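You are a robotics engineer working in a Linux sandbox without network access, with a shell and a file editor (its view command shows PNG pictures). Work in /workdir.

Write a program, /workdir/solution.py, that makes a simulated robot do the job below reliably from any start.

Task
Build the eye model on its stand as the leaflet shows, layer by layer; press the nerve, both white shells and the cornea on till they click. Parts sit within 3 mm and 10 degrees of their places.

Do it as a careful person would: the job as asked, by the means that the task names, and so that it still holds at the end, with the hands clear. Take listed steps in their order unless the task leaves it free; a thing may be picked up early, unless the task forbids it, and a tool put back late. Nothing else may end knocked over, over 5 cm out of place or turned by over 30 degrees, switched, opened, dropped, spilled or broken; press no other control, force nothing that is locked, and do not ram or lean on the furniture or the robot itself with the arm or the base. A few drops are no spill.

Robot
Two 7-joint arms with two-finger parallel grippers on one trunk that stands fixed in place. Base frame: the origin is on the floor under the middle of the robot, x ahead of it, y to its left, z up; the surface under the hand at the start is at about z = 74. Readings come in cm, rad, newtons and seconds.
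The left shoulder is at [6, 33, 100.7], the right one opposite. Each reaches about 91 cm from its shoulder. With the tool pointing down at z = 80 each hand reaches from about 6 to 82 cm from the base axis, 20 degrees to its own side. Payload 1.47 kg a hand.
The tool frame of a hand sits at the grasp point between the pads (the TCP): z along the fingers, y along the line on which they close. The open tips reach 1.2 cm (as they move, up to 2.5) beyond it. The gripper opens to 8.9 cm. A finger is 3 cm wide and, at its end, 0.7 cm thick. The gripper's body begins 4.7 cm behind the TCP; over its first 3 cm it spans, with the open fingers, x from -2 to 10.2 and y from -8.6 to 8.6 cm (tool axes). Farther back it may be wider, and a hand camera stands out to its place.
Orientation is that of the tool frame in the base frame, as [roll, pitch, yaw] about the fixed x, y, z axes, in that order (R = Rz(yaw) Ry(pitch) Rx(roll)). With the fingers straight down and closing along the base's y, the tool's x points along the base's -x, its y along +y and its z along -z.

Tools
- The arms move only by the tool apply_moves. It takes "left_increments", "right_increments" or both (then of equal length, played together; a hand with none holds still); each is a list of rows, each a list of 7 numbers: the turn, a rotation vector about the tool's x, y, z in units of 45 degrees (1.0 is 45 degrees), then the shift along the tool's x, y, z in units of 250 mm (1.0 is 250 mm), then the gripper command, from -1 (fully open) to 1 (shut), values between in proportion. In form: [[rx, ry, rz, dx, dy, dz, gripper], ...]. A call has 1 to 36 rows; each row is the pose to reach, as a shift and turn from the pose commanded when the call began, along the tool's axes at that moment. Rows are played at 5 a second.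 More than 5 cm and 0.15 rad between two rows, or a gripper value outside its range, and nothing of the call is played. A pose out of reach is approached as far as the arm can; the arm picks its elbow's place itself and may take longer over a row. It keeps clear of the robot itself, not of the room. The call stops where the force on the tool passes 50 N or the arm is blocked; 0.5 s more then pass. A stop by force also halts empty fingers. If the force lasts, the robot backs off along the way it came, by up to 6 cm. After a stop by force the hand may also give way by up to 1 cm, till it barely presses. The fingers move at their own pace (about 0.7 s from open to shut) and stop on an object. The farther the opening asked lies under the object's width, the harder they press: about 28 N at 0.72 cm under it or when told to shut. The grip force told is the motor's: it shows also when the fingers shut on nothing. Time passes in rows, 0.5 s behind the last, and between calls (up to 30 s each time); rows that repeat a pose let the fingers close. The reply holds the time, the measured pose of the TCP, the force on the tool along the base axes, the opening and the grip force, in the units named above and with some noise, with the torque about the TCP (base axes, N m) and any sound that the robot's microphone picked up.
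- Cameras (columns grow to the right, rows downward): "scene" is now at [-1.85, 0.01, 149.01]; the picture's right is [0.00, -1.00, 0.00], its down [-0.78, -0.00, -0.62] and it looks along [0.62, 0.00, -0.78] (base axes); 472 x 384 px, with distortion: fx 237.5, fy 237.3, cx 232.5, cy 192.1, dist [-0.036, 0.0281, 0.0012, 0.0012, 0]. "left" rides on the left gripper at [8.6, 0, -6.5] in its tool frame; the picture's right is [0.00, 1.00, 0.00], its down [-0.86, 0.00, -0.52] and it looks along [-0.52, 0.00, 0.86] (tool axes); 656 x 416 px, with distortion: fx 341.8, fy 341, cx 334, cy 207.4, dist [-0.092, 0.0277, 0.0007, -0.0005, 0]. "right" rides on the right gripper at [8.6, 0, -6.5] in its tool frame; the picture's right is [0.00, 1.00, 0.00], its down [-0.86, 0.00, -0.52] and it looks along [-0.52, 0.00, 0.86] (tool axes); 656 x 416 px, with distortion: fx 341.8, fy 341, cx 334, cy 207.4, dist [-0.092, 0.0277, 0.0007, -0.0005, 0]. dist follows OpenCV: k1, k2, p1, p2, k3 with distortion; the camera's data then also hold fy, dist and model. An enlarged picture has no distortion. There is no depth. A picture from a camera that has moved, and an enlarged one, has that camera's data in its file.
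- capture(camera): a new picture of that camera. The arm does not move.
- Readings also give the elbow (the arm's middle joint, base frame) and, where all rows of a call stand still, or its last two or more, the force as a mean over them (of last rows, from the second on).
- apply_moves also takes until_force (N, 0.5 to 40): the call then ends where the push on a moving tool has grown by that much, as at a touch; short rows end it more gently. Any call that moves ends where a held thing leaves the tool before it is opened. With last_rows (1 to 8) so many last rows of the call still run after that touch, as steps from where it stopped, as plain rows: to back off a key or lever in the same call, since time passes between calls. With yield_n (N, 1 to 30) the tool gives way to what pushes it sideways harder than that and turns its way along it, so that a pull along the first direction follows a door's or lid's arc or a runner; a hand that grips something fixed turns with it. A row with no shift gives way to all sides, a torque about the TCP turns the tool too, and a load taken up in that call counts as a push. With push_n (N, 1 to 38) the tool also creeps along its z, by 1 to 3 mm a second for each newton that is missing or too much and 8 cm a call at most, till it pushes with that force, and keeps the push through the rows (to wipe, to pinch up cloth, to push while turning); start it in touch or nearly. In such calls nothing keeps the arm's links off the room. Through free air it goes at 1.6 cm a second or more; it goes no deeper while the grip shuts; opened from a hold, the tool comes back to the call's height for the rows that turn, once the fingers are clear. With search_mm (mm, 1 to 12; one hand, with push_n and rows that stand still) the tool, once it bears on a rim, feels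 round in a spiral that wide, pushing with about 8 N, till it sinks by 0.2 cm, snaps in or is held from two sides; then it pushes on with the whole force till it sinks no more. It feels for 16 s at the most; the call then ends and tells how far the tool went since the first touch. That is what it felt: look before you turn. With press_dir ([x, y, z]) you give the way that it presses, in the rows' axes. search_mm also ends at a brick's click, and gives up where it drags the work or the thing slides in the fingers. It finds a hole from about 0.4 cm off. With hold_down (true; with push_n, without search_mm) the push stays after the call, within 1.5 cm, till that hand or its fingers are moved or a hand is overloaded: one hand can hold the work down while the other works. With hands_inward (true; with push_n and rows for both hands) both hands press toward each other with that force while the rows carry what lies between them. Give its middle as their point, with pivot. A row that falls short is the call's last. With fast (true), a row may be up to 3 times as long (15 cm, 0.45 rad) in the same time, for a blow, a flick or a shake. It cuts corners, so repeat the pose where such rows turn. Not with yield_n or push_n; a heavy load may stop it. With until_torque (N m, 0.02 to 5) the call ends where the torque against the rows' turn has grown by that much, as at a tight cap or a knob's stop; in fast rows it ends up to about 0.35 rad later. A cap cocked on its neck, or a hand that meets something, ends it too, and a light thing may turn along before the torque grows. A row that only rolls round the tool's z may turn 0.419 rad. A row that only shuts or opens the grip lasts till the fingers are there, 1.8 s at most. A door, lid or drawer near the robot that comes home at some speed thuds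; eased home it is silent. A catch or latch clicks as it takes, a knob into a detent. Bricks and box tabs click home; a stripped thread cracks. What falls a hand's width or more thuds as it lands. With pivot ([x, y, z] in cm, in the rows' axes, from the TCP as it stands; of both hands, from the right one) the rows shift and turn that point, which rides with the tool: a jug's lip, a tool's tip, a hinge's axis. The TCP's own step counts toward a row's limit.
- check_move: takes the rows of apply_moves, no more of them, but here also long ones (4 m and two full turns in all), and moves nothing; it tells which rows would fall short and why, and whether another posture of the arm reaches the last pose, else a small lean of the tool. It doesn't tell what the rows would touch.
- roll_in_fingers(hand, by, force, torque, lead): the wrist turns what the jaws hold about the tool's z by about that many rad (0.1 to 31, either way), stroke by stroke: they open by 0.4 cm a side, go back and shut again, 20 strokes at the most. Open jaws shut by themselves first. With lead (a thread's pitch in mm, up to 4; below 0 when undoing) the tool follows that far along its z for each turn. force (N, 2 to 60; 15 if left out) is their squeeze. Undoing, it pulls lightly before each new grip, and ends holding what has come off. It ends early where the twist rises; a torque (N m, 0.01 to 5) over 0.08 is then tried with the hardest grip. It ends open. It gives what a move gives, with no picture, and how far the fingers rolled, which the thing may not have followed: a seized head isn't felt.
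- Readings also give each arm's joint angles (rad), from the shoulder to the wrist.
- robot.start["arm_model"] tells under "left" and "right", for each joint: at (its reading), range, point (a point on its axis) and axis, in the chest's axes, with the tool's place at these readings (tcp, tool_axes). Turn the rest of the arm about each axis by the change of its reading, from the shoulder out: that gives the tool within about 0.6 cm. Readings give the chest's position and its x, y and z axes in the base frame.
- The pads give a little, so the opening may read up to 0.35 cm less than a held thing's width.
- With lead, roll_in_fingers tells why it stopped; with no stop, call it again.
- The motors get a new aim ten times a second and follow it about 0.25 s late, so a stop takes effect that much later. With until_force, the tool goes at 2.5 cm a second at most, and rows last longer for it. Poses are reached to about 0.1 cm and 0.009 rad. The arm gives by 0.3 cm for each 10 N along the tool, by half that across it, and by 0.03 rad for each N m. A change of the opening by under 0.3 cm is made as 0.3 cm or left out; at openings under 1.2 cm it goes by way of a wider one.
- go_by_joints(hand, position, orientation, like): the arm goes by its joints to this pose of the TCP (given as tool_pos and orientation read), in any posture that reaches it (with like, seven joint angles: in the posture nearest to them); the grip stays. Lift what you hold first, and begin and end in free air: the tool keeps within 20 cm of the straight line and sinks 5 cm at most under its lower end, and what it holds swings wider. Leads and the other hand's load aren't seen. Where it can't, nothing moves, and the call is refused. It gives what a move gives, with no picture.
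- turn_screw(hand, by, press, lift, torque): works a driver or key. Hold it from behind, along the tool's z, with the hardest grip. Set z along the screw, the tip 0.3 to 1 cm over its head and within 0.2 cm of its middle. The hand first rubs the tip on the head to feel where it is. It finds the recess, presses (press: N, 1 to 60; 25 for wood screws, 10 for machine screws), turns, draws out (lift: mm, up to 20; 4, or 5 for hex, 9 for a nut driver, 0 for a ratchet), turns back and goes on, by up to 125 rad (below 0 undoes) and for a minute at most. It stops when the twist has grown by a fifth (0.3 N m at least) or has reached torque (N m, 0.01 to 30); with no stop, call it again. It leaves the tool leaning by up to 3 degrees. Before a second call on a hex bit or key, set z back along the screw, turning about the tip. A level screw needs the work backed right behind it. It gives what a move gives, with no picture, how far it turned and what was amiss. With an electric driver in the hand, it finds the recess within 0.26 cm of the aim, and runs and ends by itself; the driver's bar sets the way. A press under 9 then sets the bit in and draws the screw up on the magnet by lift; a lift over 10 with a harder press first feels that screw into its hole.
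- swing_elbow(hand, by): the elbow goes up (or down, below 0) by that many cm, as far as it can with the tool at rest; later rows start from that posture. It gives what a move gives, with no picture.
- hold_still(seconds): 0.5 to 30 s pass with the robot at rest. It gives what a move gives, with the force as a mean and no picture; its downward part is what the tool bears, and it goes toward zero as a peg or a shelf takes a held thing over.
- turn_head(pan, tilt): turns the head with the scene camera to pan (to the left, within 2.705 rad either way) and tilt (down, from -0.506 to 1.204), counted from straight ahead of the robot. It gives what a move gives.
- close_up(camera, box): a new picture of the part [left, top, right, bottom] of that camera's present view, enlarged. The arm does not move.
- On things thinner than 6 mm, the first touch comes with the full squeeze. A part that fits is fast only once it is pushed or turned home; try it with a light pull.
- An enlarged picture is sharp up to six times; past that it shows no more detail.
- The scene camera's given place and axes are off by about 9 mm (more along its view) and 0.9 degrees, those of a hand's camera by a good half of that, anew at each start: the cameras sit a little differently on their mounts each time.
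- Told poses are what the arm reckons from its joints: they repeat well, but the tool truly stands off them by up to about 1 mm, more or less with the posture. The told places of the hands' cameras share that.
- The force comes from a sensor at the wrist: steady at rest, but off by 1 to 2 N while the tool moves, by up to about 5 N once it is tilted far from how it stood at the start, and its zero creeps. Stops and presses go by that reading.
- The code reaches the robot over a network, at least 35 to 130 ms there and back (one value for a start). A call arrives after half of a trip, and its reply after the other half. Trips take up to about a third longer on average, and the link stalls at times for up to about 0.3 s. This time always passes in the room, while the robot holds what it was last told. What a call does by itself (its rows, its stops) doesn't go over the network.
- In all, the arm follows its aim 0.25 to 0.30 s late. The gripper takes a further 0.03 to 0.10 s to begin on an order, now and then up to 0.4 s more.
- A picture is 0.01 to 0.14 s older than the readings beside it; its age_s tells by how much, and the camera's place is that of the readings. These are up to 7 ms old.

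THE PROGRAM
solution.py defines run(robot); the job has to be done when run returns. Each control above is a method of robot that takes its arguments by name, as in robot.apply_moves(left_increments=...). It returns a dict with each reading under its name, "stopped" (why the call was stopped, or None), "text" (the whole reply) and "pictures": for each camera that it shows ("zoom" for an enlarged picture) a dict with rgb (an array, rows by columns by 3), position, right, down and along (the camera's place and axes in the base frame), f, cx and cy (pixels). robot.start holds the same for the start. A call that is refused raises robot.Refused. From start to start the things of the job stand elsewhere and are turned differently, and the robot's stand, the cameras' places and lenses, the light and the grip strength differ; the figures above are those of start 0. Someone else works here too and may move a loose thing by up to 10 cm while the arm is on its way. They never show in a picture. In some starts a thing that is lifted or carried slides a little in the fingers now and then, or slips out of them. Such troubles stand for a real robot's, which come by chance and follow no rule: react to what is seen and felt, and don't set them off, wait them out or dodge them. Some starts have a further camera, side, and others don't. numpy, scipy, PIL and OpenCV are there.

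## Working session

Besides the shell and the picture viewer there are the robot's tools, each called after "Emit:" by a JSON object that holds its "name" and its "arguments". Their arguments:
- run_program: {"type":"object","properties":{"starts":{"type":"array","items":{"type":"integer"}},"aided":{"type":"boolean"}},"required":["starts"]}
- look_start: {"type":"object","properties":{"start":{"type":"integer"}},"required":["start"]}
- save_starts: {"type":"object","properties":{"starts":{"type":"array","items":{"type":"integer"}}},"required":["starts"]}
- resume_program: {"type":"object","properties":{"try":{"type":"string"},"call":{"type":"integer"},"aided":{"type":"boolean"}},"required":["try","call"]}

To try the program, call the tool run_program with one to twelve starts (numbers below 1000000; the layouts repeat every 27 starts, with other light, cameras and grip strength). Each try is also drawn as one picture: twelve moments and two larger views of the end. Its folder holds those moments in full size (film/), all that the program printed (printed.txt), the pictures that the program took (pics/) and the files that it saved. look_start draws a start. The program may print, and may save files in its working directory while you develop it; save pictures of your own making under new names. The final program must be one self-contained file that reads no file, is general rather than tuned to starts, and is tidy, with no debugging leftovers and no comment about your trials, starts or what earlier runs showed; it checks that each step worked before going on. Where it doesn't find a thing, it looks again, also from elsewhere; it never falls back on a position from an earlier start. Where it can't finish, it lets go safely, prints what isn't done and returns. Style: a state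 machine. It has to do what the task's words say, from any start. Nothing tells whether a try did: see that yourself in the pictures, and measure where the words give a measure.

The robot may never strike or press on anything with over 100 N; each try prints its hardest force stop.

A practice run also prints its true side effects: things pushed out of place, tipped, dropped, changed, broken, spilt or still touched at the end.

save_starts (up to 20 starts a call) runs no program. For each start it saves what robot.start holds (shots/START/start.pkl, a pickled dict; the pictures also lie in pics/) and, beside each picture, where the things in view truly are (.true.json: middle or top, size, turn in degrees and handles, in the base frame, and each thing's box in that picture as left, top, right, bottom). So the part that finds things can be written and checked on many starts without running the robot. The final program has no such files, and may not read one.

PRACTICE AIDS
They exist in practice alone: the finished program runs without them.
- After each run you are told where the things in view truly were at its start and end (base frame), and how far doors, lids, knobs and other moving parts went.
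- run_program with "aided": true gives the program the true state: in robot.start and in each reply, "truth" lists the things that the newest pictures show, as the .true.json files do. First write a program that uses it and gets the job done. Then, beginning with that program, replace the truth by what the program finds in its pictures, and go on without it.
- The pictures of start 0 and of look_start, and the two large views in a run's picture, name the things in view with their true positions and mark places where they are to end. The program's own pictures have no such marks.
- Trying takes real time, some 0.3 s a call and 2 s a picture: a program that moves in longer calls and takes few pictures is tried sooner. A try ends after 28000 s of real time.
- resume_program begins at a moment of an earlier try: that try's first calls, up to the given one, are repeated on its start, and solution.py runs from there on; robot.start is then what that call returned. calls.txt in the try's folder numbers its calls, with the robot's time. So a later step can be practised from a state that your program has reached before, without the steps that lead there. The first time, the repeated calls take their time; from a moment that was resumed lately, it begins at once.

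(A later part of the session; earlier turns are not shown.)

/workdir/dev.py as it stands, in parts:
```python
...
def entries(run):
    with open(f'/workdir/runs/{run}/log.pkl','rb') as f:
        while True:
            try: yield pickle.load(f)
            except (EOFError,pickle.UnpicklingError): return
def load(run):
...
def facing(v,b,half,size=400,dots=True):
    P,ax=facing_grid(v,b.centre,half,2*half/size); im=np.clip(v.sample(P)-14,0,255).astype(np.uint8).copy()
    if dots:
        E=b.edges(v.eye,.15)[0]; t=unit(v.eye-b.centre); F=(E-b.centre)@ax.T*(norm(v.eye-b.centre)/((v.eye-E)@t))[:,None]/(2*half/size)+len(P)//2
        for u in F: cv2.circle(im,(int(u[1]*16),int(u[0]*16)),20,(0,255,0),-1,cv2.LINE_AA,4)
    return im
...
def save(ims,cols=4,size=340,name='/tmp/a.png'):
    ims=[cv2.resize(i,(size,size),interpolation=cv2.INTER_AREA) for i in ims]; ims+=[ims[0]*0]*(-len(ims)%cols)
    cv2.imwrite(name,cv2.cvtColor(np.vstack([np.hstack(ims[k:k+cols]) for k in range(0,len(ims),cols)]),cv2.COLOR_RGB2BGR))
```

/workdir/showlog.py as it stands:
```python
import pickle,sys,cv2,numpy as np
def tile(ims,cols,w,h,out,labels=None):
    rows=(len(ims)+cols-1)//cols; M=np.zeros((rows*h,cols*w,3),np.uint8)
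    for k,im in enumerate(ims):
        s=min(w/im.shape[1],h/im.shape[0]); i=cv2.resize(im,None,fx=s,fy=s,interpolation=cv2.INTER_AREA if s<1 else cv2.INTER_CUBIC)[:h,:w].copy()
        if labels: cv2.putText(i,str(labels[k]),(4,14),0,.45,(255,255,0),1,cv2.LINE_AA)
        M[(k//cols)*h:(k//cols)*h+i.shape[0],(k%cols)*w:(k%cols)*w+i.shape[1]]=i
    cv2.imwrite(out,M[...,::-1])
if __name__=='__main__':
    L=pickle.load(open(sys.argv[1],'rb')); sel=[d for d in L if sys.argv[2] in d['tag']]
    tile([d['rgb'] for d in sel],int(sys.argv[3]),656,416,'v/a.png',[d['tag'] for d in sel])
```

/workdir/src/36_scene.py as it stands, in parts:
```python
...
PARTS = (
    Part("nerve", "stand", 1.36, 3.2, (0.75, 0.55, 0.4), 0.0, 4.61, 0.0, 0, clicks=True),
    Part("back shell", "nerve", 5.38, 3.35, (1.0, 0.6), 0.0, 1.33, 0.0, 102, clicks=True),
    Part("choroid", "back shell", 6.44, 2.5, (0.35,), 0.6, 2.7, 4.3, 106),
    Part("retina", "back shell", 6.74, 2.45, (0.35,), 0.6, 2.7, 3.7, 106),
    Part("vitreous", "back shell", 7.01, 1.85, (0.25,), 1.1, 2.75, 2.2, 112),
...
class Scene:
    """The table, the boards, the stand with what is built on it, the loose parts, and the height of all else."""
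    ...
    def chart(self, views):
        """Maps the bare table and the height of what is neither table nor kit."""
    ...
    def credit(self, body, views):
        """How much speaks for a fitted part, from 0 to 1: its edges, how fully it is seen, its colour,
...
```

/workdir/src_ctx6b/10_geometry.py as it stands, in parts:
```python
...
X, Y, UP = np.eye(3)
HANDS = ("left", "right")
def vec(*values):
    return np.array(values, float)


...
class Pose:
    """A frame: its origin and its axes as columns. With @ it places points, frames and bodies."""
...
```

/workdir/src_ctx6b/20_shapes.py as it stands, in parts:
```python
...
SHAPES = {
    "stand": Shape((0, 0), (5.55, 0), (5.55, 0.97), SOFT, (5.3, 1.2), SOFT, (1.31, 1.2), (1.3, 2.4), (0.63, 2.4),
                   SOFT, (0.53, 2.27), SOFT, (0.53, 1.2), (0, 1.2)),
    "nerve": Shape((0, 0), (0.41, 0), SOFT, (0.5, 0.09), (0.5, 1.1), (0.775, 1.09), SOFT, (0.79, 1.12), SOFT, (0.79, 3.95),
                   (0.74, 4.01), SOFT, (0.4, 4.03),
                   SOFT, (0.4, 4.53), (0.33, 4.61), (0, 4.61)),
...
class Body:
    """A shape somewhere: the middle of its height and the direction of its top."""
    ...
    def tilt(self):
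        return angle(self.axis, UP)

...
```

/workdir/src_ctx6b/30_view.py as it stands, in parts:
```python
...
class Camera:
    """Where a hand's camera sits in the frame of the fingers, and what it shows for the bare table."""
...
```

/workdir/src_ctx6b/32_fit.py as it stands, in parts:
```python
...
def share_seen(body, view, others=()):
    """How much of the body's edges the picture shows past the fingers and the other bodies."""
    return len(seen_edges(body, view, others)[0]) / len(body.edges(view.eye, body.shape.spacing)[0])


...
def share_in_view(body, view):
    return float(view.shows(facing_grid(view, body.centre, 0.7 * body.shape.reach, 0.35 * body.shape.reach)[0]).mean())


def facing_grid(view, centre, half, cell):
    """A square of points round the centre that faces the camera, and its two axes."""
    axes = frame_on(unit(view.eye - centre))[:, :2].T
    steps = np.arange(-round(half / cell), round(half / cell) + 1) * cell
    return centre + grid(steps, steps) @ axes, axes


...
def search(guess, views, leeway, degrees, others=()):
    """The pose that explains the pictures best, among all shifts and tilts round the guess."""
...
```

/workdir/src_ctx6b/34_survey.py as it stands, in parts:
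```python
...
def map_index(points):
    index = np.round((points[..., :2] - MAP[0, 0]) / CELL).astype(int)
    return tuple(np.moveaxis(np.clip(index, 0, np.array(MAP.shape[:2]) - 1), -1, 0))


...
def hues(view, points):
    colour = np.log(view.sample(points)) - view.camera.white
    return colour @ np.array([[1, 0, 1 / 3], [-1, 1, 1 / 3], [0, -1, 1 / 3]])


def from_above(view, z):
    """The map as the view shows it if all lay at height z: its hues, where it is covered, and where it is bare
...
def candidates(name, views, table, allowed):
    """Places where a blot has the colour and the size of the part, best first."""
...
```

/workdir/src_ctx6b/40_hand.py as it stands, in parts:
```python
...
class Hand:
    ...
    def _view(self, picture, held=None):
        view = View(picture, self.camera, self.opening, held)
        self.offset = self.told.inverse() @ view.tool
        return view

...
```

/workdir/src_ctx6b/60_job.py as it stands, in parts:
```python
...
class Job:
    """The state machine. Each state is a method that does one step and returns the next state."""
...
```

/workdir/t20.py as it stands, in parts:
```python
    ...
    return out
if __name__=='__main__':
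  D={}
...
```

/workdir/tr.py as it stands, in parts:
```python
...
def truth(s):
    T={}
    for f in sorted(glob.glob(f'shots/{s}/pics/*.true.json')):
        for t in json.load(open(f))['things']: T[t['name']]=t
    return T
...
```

```bash
cd /workdir && cat > wide.py <<'EOF'
# wide.py run:n0 ... -> crops around the true place of a part in the wide pictures after call n0
from dev import *
ims=[]
for a in sys.argv[1:]:
    run,n0,name=a.split(':'); name=[p.name for p in PARTS if p.name.startswith(name)][0]; k=0; views,cams,T=load(run)
    vs=[v for v in views if v.n>int(n0) and v.wide][:4]; t=[v.truth[name] for v in vs if name in v.truth][0]; print(a,t,[v.n for v in vs])
    for v in vs: ims.append(facing(v,Body(name,t['centre']),7,300,False))
save(ims,4,300)
EOF
python wide.py 013_start65:125:nerve 013_start59:140:back 013_start54:300:chor 013_start60:440:vit | cut -c1-220; awk '/DROPPED/{f=1} f' runs/013_start59/dev.txt | grep 'found back' | cut -c1-120;  awk '/DROPPED ch/{f=1} f' runs/013_start54/dev.txt | grep -E 'found cho|DROP' | cut -c1-120;  awk '/DROPPED vi/{f=1} f' runs/013_start60/dev.txt | grep -E 'found vit|DROP|inspect v' | cut -c1-140
```

```text
013_start65:125:nerve {'name': 'optic nerve', 'centre': [53.1, 21.0, 75.6], 'size': [1.6, 1.6, 4.6], 'yaw': -136.0, 'tilt': 90, 'foot_top_z': [74.5, 76.7]} [130, 133, 136, 139]
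013_start59:140:back {'name': 'back sclera shell', 'centre': [56.0, 16.2, 76.2], 'size': [5.9, 5.9, 3.4], 'yaw': 105.0, 'tilt': 169, 'foot_top_z': [73.9, 78.6]} [144, 147, 152, 155]
013_start54:300:chor {'name': 'choroid cup', 'centre': [54.8, 5.2, 75.4], 'size': [5.2, 5.2, 2.7], 'yaw': -162.0, 'tilt': 180, 'foot_top_z': [74.0, 76.7]} [304, 307, 310, 313]
013_start60:440:vit {'name': 'vitreous body', 'centre': [67.3, -19.8, 76.0], 'size': [3.8, 3.8, 2.7], 'yaw': -23.0, 'tilt': 153, 'foot_top_z': [73.7, 78.2]} [447, 450, 453, 456]
186 #157 found back shell 0.42 at [64.4 62.5 75.6] t41 err [8.39 46.29 -0.62] tilt 169
228 #179 found back shell 0.27 at [48.1 63.6 75.0] t35 err [-7.88 47.35 -1.22] tilt 169
278 #214 found back shell 0.39 at [87.8 -17.7 77.0] t136 err [31.85 -33.94 0.80] tilt 169
350 #251 found back shell 0.33 at [98.6 -29.2 76.6] t137 err [42.64 -45.40 0.36] tilt 169
405 #283 found back shell 0.35 at [62.5 63.8 75.8] t55 err [6.53 47.57 -0.43] tilt 169
326 #253 DROPPED choroid [59.69 8.85 82.05]
344 #270 found choroid 0.25 False
378 #287 found choroid 0.25 False
420 #315 found choroid 0.25 False
474 #343 found choroid 0.25 False
519 #371 found choroid 0.25 False
433 #341 DROPPED vitreous [62.13 -23.32 85.15]
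450 #358 found vitreous 0.45 at [67.3 -19.8 75.5] t17 err [0.02 -0.03 -0.45] tilt 153
480 #372 inspect vitreous [-0.09 -0.51 -0.86] 0.45 0.34 at [67.4 -19.7 75.7] t149 err [0.08 0.09 -0.26] tilt 153
497 #388 found vitreous 0.33 at [67.2 -19.8 76.0] t26 err [-0.14 0.03 0.04] tilt 153
528 #402 inspect vitreous [-0.09 -0.51 -0.86] 0.45 0.34 at [67.4 -19.7 75.7] t149 err [0.09 0.06 -0.30] tilt 153
552 #430 found vitreous 0.28 at [53.4 -27.5 76.5] t74 err [-13.89 -7.65 0.45] tilt 153
590 #444 inspect vitreous [0.93 -0.18 0.31] 0.25 0.22 at [53.3 -28.3 75.3] t72 err [-14.00 -8.48 -0.65] tilt 153
615 #472 found vitreous 0.25 False
651 #501 found vitreous 0.33 at [26.5 11.2 76.0] t68 err [-40.79 31.01 -0.03] tilt 153
```

View /tmp/a.png

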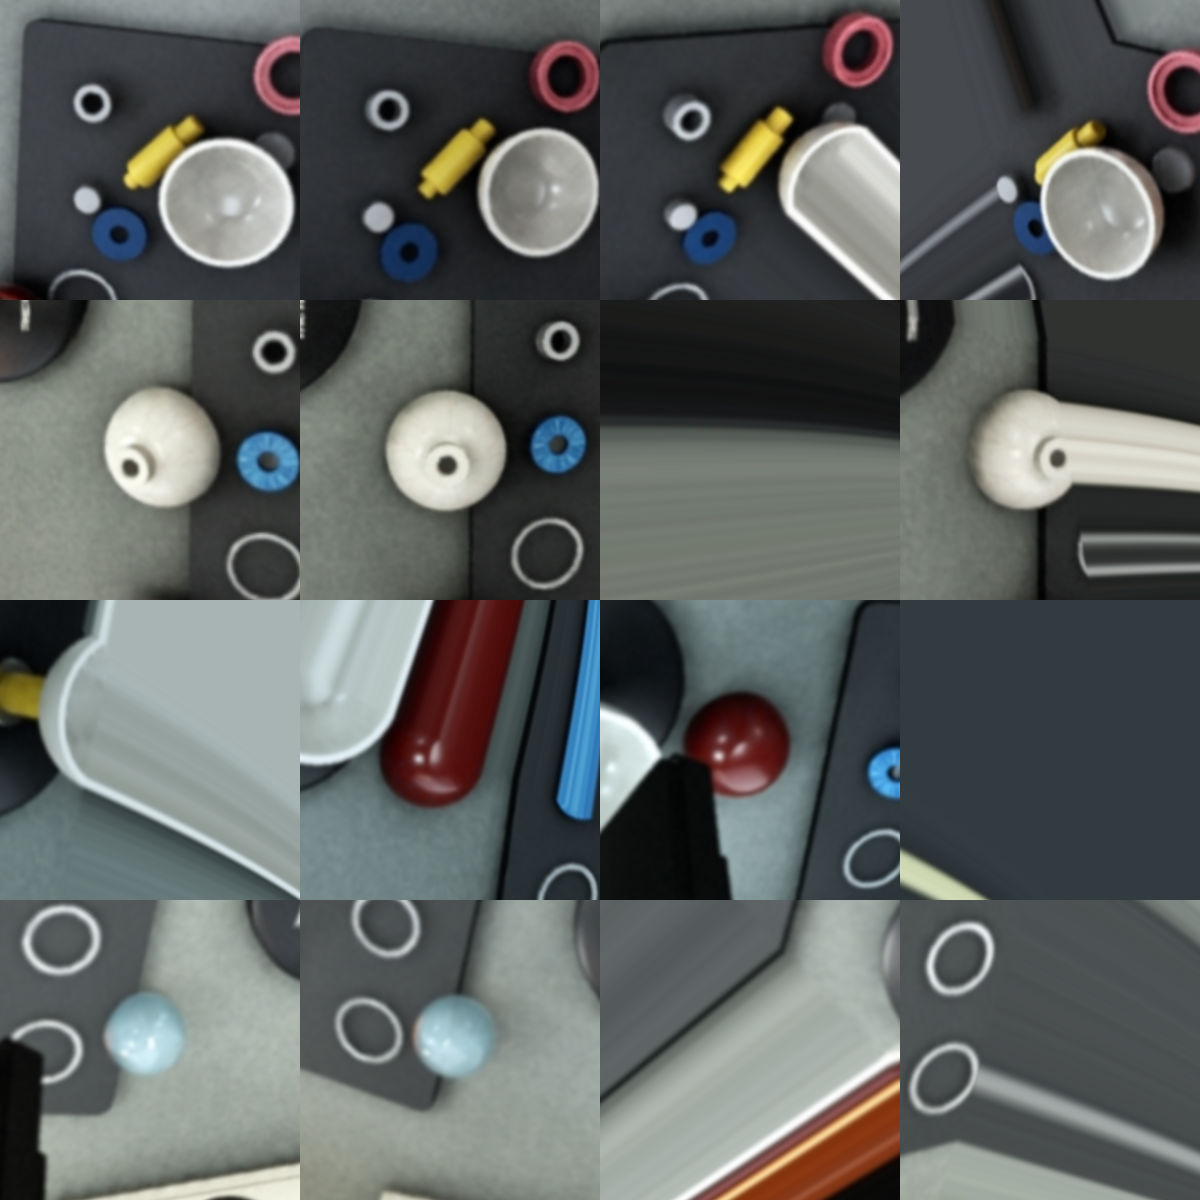

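```bash
cd /workdir && cat > t21.py <<'EOF'
from t20 import *
def wides(run,n0,n1):
    E=entries(run); st=next(E)['reply']
    class R: start=st
    job=Job(R); out=[]
    for e in E:
        if n0<e['n']<=n1 and 'camera' in e['kw']:
            s=e['state']; job.link.readings=e['read']; h=job.hands[HANDS.index(e['kw']['camera'])]
            m,white,held,off=s[h.side]; h.camera=Camera(); h.camera.mount=Pose(*m); h.camera.white=white
            d=e['reply']['pictures'][h.side if e['call']=='capture' else 'zoom']; v=h._view(d); v.rgb=d['rgb']; v.n=e['n']; v.wide=e['call']=='capture'; v.state=s; out.append(v)
    return out
if __name__=='__main__':
    ims=[]
    for run,n0,n1,name,c in (('013_start59',140,157,'back shell',(56,16.2,76.2)),('013_start54',253,343,'choroid',(54.8,5.2,75.4)),('013_start60',364,372,'vitreous',(67.3,-19.8,76))):
        vs=[v for v in wides(run,n0,n1) if share_in_view(Body(name,c),v)>.9][:2]
        b=search(Body(name,c,-UP),vs,1,40); print(name,[v.n for v in vs],b.centre,b.axis,b.support)
        for v in vs: ims+=[facing(v,b,b.shape.reach*1.1,340,d) for d in (0,1)]
    save(ims,4,300)
EOF
python t21.py
```

```text
back shell [144, 147] [56.05 16.09 76.09] [ 0.    0.18 -0.98] 0.8264022133907886
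choroid [257, 260] [54.63  5.21 75.22] [-0.01 -0.   -1.  ] 0.8078074615524877
vitreous [366, 369] [ 67.41 -19.69  75.81] [-0.08 -0.47 -0.88] 0.4033464119560688
```

View /tmp/a.png

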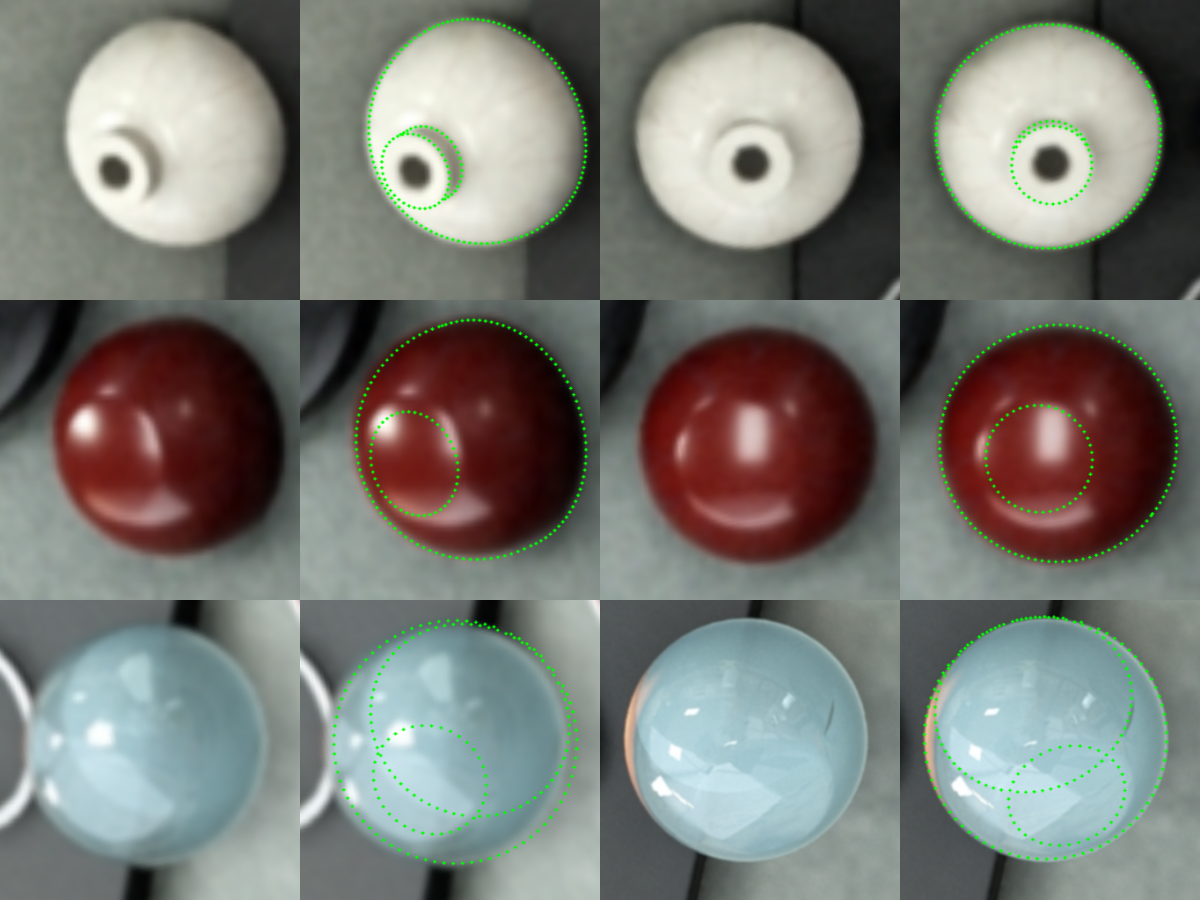

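```bash
cd /workdir && cat > t22.py <<'EOF'
from t21 import *
def scene_of(s):
    S=Scene(); mk=lambda b:b and Body(*b); S.foot,S.done,S.table=s['foot'],s['done'],s['table']; S.loose={b[0]:mk(b) for b in s['loose']}; S.boards=[(Pose(a,x),f) for a,x,f in s['boards']]; return S
if __name__=='__main__':
  for run,n0,n1,name,c in (('013_start59',140,157,'back shell',(56,16.2,76.2)),('013_start54',253,270,'choroid',(54.8,5.2,75.4)),('013_start60',341,358,'vitreous',(67.3,-19.8,76))):
    W=[v for v in wides(run,n0,n1) if v.wide]; S=scene_of(W[-1].state); S.loose.pop(name,None); S.chart(W); c=vec(*c)
    print(name,'bare',[int(from_above(v,S.table+2)[2][map_index(c)]) for v in W],'cov',[int(from_above(v,S.table+2)[1][map_index(c)]) for v in W],'hue',[from_above(v,S.table+2)[0][map_index(c+(1,0,0))] for v in W][:2],S.in_front[map_index(c)])
    for p in candidates(name,W,S.table,S.in_front):
        b=search(Body(name,p),W,1.2+SHAPES[name].radius/2.2,180); print('  ',p,b.centre,'t%.0f s%.2f m%.0f c%.2f'%(b.tilt(),b.support,b.merit,S.credit(b,W)))
    b=search(Body(name,c,-UP),W,1,40); print('  true',b.centre,'t%.0f s%.2f m%.0f c%.2f'%(b.tilt(),b.support,b.merit,S.credit(b,W)))
EOF
python t22.py
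```

```text
back shell bare [0, 0, 0, 0] cov [1, 1, 0, 1] hue [array([0.05, 0.  , 0.49], dtype=float32), array([ 0.04, -0.02,  0.6 ], dtype=float32)] True
   [55.75 16.25 75.96] [56.21 16.4  73.12] t7 s0.51 m152 c0.00
   [ 63.25 -59.5   75.96] [ 65.41 -56.96  75.14] t45 s0.18 m-7 c0.00
   [ 69.   -52.5   75.96] [ 66.35 -53.34  75.72] t142 s0.67 m30 c0.16
   [ 48.75 -14.    75.96] [ 48.91 -13.7   73.63] t6 s0.56 m125 c0.00
   [62.   64.75 75.96] [62.36 65.87 77.16] t140 s0.63 m36 c0.10
   [ 80.75 -52.75  75.96] [ 78.72 -53.71  75.47] t142 s0.45 m20 c0.05
   [65.25 61.75 75.96] [64.39 62.49 75.58] t41 s0.56 m34 c0.52
  true [56.01 16.09 76.06] t169 s0.78 m230 c0.56
choroid bare [0, 0, 0, 0] cov [1, 1, 0, 1] hue [array([ 0.46, -0.01,  0.  ], dtype=float32), array([ 0.53, -0.03, -0.11], dtype=float32)] True
   [54.25  5.75 76.01] [54.67  5.42 73.76] t11 s0.38 m75 c0.00
  true [54.76  5.27 75.2 ] t178 s0.71 m218 c0.50
vitreous bare [0, 0, 0, 0] cov [1, 1, 0, 1] hue [array([-0.05, -0.05,  0.39], dtype=float32), array([-0.07, -0.08,  0.34], dtype=float32)] True
   [ 67.25 -19.75  76.03] [ 67.32 -19.83  75.55] t17 s0.46 m82 c0.45
   [ 54.   -27.5   76.03] [ 53.54 -27.97  75.33] t69 s0.37 m18 c0.33
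   [69.   47.75 76.03] [67.41 48.48 76.24] t2 s0.21 m-13 c0.13
   [49.   39.25 76.03] [49.31 39.77 75.12] t94 s0.24 m-12 c0.18
   [54.5  49.25 76.03] [56.44 48.63 76.24] t54 s0.59 m29 c0.21
   [52.   32.75 76.03] [52.48 33.35 73.95] t72 s0.28 m-5 c0.00
   [56.25 28.   76.03] [56.54 28.11 75.72] t67 s0.23 m-17 c0.21
  true [ 66.98 -19.7   76.3 ] t138 s0.48 m88 c0.37
```

```bash
cd /workdir && cat > t23.py <<'EOF'
from t22 import *
import glob
def inspections(pat,name):
    for f in sorted(glob.glob(f'runs/{pat}/dev.txt')):
        for l in open(f):
            w=l.split()
            if w[2:4]==['>','inspect']: a=int(w[1][1:])
            if w[2:3]==['inspect'] and name.startswith(w[3]): yield f.split('/')[1],a,int(w[1][1:]),l
if __name__=='__main__':
    ims=[]
    for run,a,b,l in list(inspections('01[23]_*','vitreous'))[::2]:
        vs=wides(run,a,b); S=scene_of(vs[-1].state); g=S.loose['vitreous']; b=search(g,vs,1.5,180); print(run,b.tilt().__round__(),round(b.support,2),l.split()[-1])
        ims+=[facing(vs[0],b,2.5,300,0),facing(vs[0],b,2.5,300,1)]
    save(ims,6,200)
EOF
python t23.py
```

```text
012_start28 1 0.76 0
012_start35 1 0.72 0
012_start37 0 0.66 0
012_start39 1 0.76 0
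013_start57 1 0.75 0
013_start58 8 0.61 8
013_start60 149 0.45 153
013_start60 72 0.25 153
013_start67 1 0.76 0
```

View /tmp/a.png

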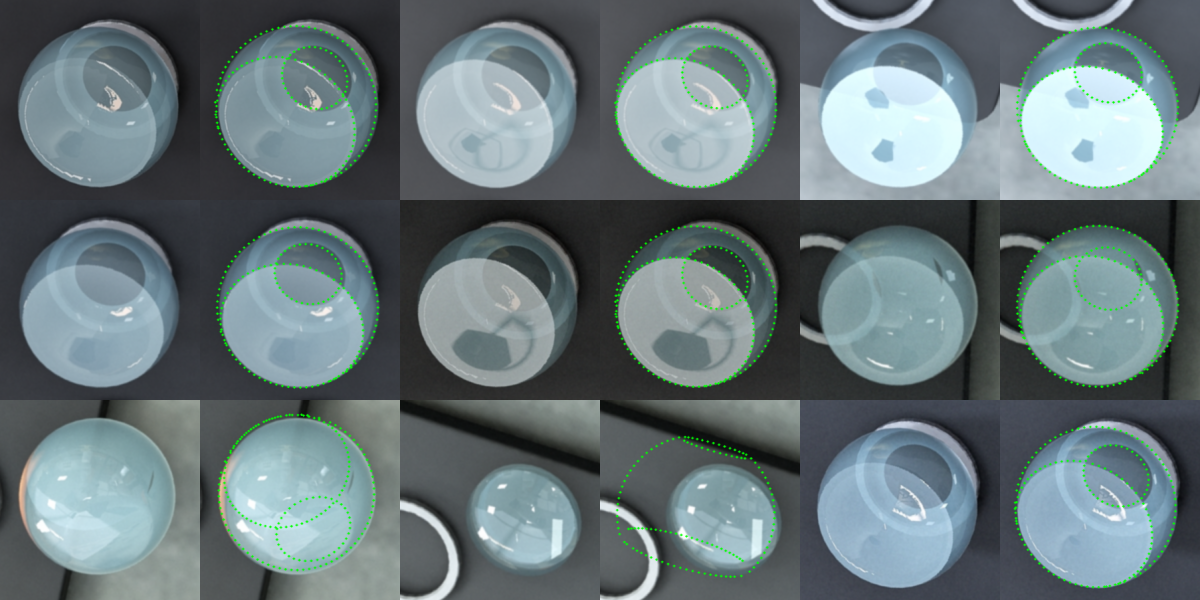

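```bash
cd /workdir && awk '/DROPPED ring/{f=1} f' runs/013_start57/dev.txt | grep -E 'DROPPED|inspect iris|found iris|grasp|shut|put down|STUCK|still' | cut -c1-165 | sed -n '1,2p;6,26p'; echo; for s in 54 57 58 59 60 61 65 67; do awk '/DROPPED/{n=$4; printf "%s from z %s -> ", n, $NF; f=1} f&&$3=="found"&&$4==n{print; f=0}' runs/013_start$s/dev.txt | sed -E 's/[0-9]+ #[0-9]+ found //' | cut -c1-120; done; echo; grep -h -E 'grasp [0-9]{2,}' runs/013_start{57,58,60,61,67}/dev.txt | awk '$4>20{printf "%s ",$4}'
```

```text
576 #454 DROPPED ring [63.60 8.07 83.52]
592 #471 found iris 0.25 False
653 #531 found iris 0.75 at [66.2 12.7 75.6] t31 err [0.07 0.08 -0.06] tilt 31
674 #545 inspect iris [-0.18 -0.50 0.85] 0.86 0.81 at [66.1 12.6 75.8] t32 err [-0.05 0.03 0.05] tilt 31
683 #549 grasp 10.35 [-1.10 0.00 2.33] [-0.00 -0.00 -1.00] [0.18 0.50 -0.85] 280.84 4.20 [1.16 1.10 -1.01 1.39 0.33 1.07 1.53]
683 #550 still [0.10 0.08 0.03] 0.88
688 #553 shut [-0.02 -0.06 0.02] 2.85 27.40 [0.20 0.20 0.20]
698 #560 DROPPED iris [61.91 4.74 86.73]
720 #579 found iris 0.75 at [57.3 4.1 74.0] t3 err [0.09 0.06 -0.23] tilt 0
743 #593 inspect iris [-0.00 0.00 1.00] 0.88 0.09 at [57.1 4.0 74.3] t0 err [-0.08 0.04 0.06] tilt 0
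766 #621 found iris 0.51 at [57.3 4.1 74.0] t2 err [0.13 0.10 -0.24] tilt 0
795 #637 inspect iris [0.00 -0.00 1.00] 0.88 0.88 at [57.2 4.1 74.3] t0 err [-0.03 0.13 0.13] tilt 0
797 #640 grasp 5.79 [0.00 0.00 2.33] [-0.00 0.00 -1.00] [-0.00 0.00 -1.00] 95.86 4.20 [0.54 0.74 0.12 1.47 -0.10 0.94 -1.42]
797 #641 still [-0.01 -0.04 -0.03] 0.84
803 #644 shut [0.08 0.09 0.25] 1.76 0.00 [0.30 -0.20 2.90]
810 #652 inspect iris [0.01 -0.00 1.00] 0.88 0.88 at [55.9 3.4 74.3] t0 err [-0.07 0.20 0.14] tilt 0
813 #655 grasp 6.71 [-0.00 0.00 2.33] [-0.00 0.00 -1.00] [-0.01 0.00 -1.00] 80.89 4.20 [0.48 0.69 0.19 1.55 -0.14 0.91 -1.65]
813 #656 still [-0.03 -0.05 -0.03] 0.85
819 #659 shut [0.01 0.07 0.22] 1.76 0.10 [-0.90 -0.50 1.40]
826 #667 inspect iris [0.00 -0.00 1.00] 0.88 0.88 at [55.3 2.8 74.3] t0 err [-0.00 0.09 0.12] tilt 0
829 #670 grasp 3.67 [-0.00 0.00 2.33] [-0.00 -0.00 -1.00] [-0.00 0.00 -1.00] 80.86 4.20 [0.47 0.67 0.20 1.60 -0.16 0.89 -1.64]
829 #671 still [-0.01 -0.05 -0.02] 0.86
834 #674 shut [0.04 -0.05 -0.06] 2.80 27.40 [0.10 -0.10 0.20]

nerve from z 78.78] -> nerve 0.75 at [53.2 18.6 75.3] t88 err [-0.12 -0.05 -0.29] tilt 90
back from z 82.18] -> back shell 0.92 at [59.2 12.4 76.6] t1 err [-0.09 -0.02 0.10] tilt 0
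choroid from z 82.05] -> choroid 0.25 False
nerve from z 78.87] -> nerve 0.56 at [64.0 4.2 74.6] t90 err [0.04 0.05 -0.23] tilt 90
back from z 81.61] -> back shell 0.46 at [69.9 17.2 76.9] t47 err [-0.20 0.03 0.33] tilt 47
vitreous from z 78.68] -> vitreous 0.67 at [67.1 -17.0 76.4] t1 err [-0.08 0.22 0.24] tilt 0
ring from z 83.52] -> ring 0.55 at [64.9 10.7 76.0] t15 err [-0.09 0.07 0.35] tilt 15
iris from z 86.73] -> iris 0.75 at [57.3 4.1 74.0] t3 err [0.09 0.06 -0.23] tilt 0
front from z 88.64] -> front shell 0.68 at [65.0 -9.9 75.2] t0 err [0.17 0.10 -0.13] tilt 0
nerve from z 83.93] -> nerve 0.71 at [59.0 10.7 75.4] t89 err [0.04 0.02 -0.15] tilt 90
retina from z 86.43] -> retina 0.61 at [60.2 -13.4 75.4] t37 err [0.26 -0.08 -0.29] tilt 35
back from z 84.55] -> back shell 0.42 at [64.4 62.5 75.6] t41 err [8.39 46.29 -0.62] tilt 169
nerve from z 77.16] -> nerve 0.47 at [44.5 1.3 74.9] t91 err [-0.33 -0.15 0.08] tilt 90
vitreous from z 85.15] -> vitreous 0.45 at [67.3 -19.8 75.5] t17 err [0.02 -0.03 -0.45] tilt 153
back from z 81.96] -> back shell 0.78 at [74.2 0.7 75.7] t48 err [-0.12 -0.21 -0.06] tilt 48
choroid from z 81.82] -> choroid 0.66 at [68.8 6.8 76.2] t7 err [-0.06 -0.15 -0.06] tilt 7
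retina from z 80.44] -> retina 0.67 at [78.3 -20.8 74.7] t1 err [0.23 -0.37 -0.70] tilt 0
lens from z 82.69] -> lens 0.75 at [60.3 -11.3 74.2] t1 err [-0.14 -0.14 -0.24] tilt 0
iris from z 85.11] -> iris 0.74 at [63.1 15.5 75.1] t11 err [-0.01 -0.09 -0.21] tilt 11
nerve from z 80.48] -> nerve 0.70 at [54.5 22.6 75.3] t91 err [0.15 0.26 -0.27] tilt 90
nerve from z 77.18] -> nerve 0.67 at [55.5 25.7 74.7] t90 err [-0.11 0.04 -0.13] tilt 90
vitreous from z 77.36] -> vitreous 0.72 at [66.5 -12.9 76.7] t1 err [-0.29 0.17 0.46] tilt 0

23.49 143.14 25.37 27.29 27.29 27.78 25.04 20.91 22.12 28.19 29.29 
```

```bash
cd /workdir && python - <<'EOF'
from t22 import *
for e in entries('013_start57'):
    if e.get('n') in (642,643,644,657,658,659,672,673,674): r=e['reply']; print(e['n'],r['left_tool_pos'],r['left_ft_force'],r['left_opening'],r['stopped'], len(e['kw']['left_increments']), e['kw']['left_increments'][-1][5]*25)
vs=wides('013_start57',579,593); S=scene_of(vs[-1].state); b=search(S.loose['iris'],vs,1.5,180); ims=[facing(v,b,3,300,0) for v in vs]
for v in vs: print(hues(v,facing_grid(v,b.centre,.9,.1)[0]).reshape(-1,3)[[0,20,100]],share_seen(b,v))
vs=wides('013_start57',637,660); ims+=[facing(v,b,4,300,0) for v in vs]
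save(ims,6,200)
EOF
grep -h -A12 -B3 'grasp 143' runs/013_start*/dev.txt | grep -v '> ' | cut -c1-170
```

```text
135 #80 inspect nerve [0.78 -0.62 -0.00] 0.83 0.70 at [64.0 4.2 74.7] t90 err [0.01 0.09 -0.07] tilt 90
146 #84 grasp 143.14 [-1.22 0.00 2.12] [0.57 -0.00 0.82] [0.64 -0.51 -0.58] 269.14 2.30 [1.48 1.31 -1.07 1.35 0.08 0.84 1.60]
146 #85 still [-0.08 -0.00 -0.21] 0.87
151 #88 shut [-0.01 -0.02 0.57] 1.47 21.40 [0.00 0.10 -0.10]
152 #90 held [-1.82 0.01 2.48] [0.60 0.01 0.80] along 0.33 0.81 1.47
158 #94 put down 25.82 [47.51 -4.98 74.82] [0.70 -0.71 0.03] drop -0.01 [0.01 0.02 -0.01] [0.58 -0.58 -0.57] [1.99 1.14 -1.11 2.08 0.08 0.70 1.78]
180 #106 inspect nerve [0.71 -0.71 0.00] 0.86 0.73 at [47.4 -5.2 74.7] t90 err [-0.01 0.06 -0.11] tilt 90
186 #109 grasp 17.66 [-0.59 -0.00 2.83] [-0.57 -0.00 -0.82] [-0.58 0.58 -0.57] 56.59 3.00 [-0.07 0.76 0.35 1.67 0.56 1.35 -2.40]
186 #110 still [-0.03 0.04 0.00] 0.88Traceback (most recent call last):
  File "<stdin>", line 3, in <module>
KeyError: 'left_increments'
```

View /tmp/a.png

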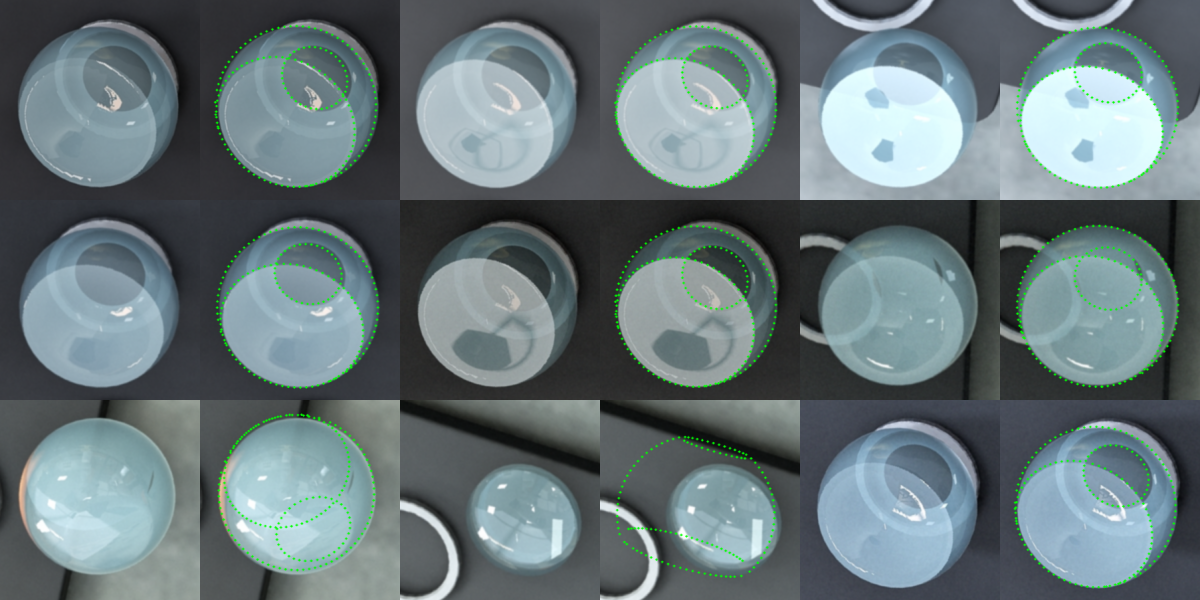

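```bash
cd /workdir && python - <<'EOF'
from t22 import *
for e in entries('013_start57'):
    if e.get('n') in (642,643,644,657,658,659,672,673,674): r=e['reply']; R=list(e['kw'].values())[0]; print(e['n'],r['right_tool_pos'],r['right_ft_force'],r['right_opening'],r['stopped'], len(R), np.array(R[-1][3:6])*25)
vs=wides('013_start57',579,593); S=scene_of(vs[-1].state); b=search(S.loose['iris'],vs,1.5,180); ims=[facing(v,b,3,300,0) for v in vs]
for v in vs: print(hues(v,facing_grid(v,b.centre,.9,.1)[0]).reshape(-1,3)[[0,20,100]].ravel(),share_seen(b,v))
vs=wides('013_start57',632,660); ims+=[facing(v,b,4,300,0) for v in vs]
save(ims,6,170)
EOF
```

```text
642 [57.24, 4.03, 78.19] [0.1, 0.7, -0.5] 4.24 None 1 [ 0.01 -0.    1.98]
643 [57.23, 4.08, 76.72] [0.1, 0.7, -0.1] 4.24 None 6 [ 0.03 -0.01  1.52]
644 [57.3, 4.14, 76.92] [0.4, 0.5, 2.4] 1.76 None 8 [0. 0. 0.]
657 [56.02, 3.2, 78.22] [0.3, 0.3, -0.6] 4.19 None 1 [-0.05  0.02  2.04]
658 [56.04, 3.32, 76.68] [0.0, -0.1, -0.4] 4.19 None 6 [0.06 0.06 1.54]
659 [56.02, 3.36, 76.9] [-0.6, -0.2, 0.8] 1.76 stopped in row 7 (right hand): the held thing left the tool; the commanded pose is now the measured one 8 [0. 0. 0.]
672 [55.32, 2.73, 78.22] [-0.1, 0.3, -0.6] 4.16 None 1 [0.06 0.01 1.98]
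673 [55.43, 2.67, 76.58] [0.0, -0.1, -0.3] 4.16 None 6 [-0.07  0.04  1.56]
674 [55.43, 2.67, 76.6] [0.0, 0.2, -0.4] 2.8 None 8 [0. 0. 0.]
[-0.02  0.   -0.41 -0.01 -0.01 -0.38 -0.01 -0.01 -0.39] 0.0
[-0.35 -0.37 -1.06 -0.56 -0.41 -0.45 -0.52 -0.36 -0.24] 1.0
[-0.25 -0.41 -1.55 -0.64 -0.45 -0.42 -0.6  -0.39 -0.26] 1.0
[-0.36 -0.38 -1.16 -0.62 -0.45 -0.56 -0.56 -0.38 -0.26] 1.0
[-0.18 -0.27 -0.17 -0.15 -0.17  0.21 -0.13 -0.18  0.13] 1.0
[ 0.59  0.46 -0.31  0.59  0.49 -0.34  0.86  0.49 -1.49] 1.0
```

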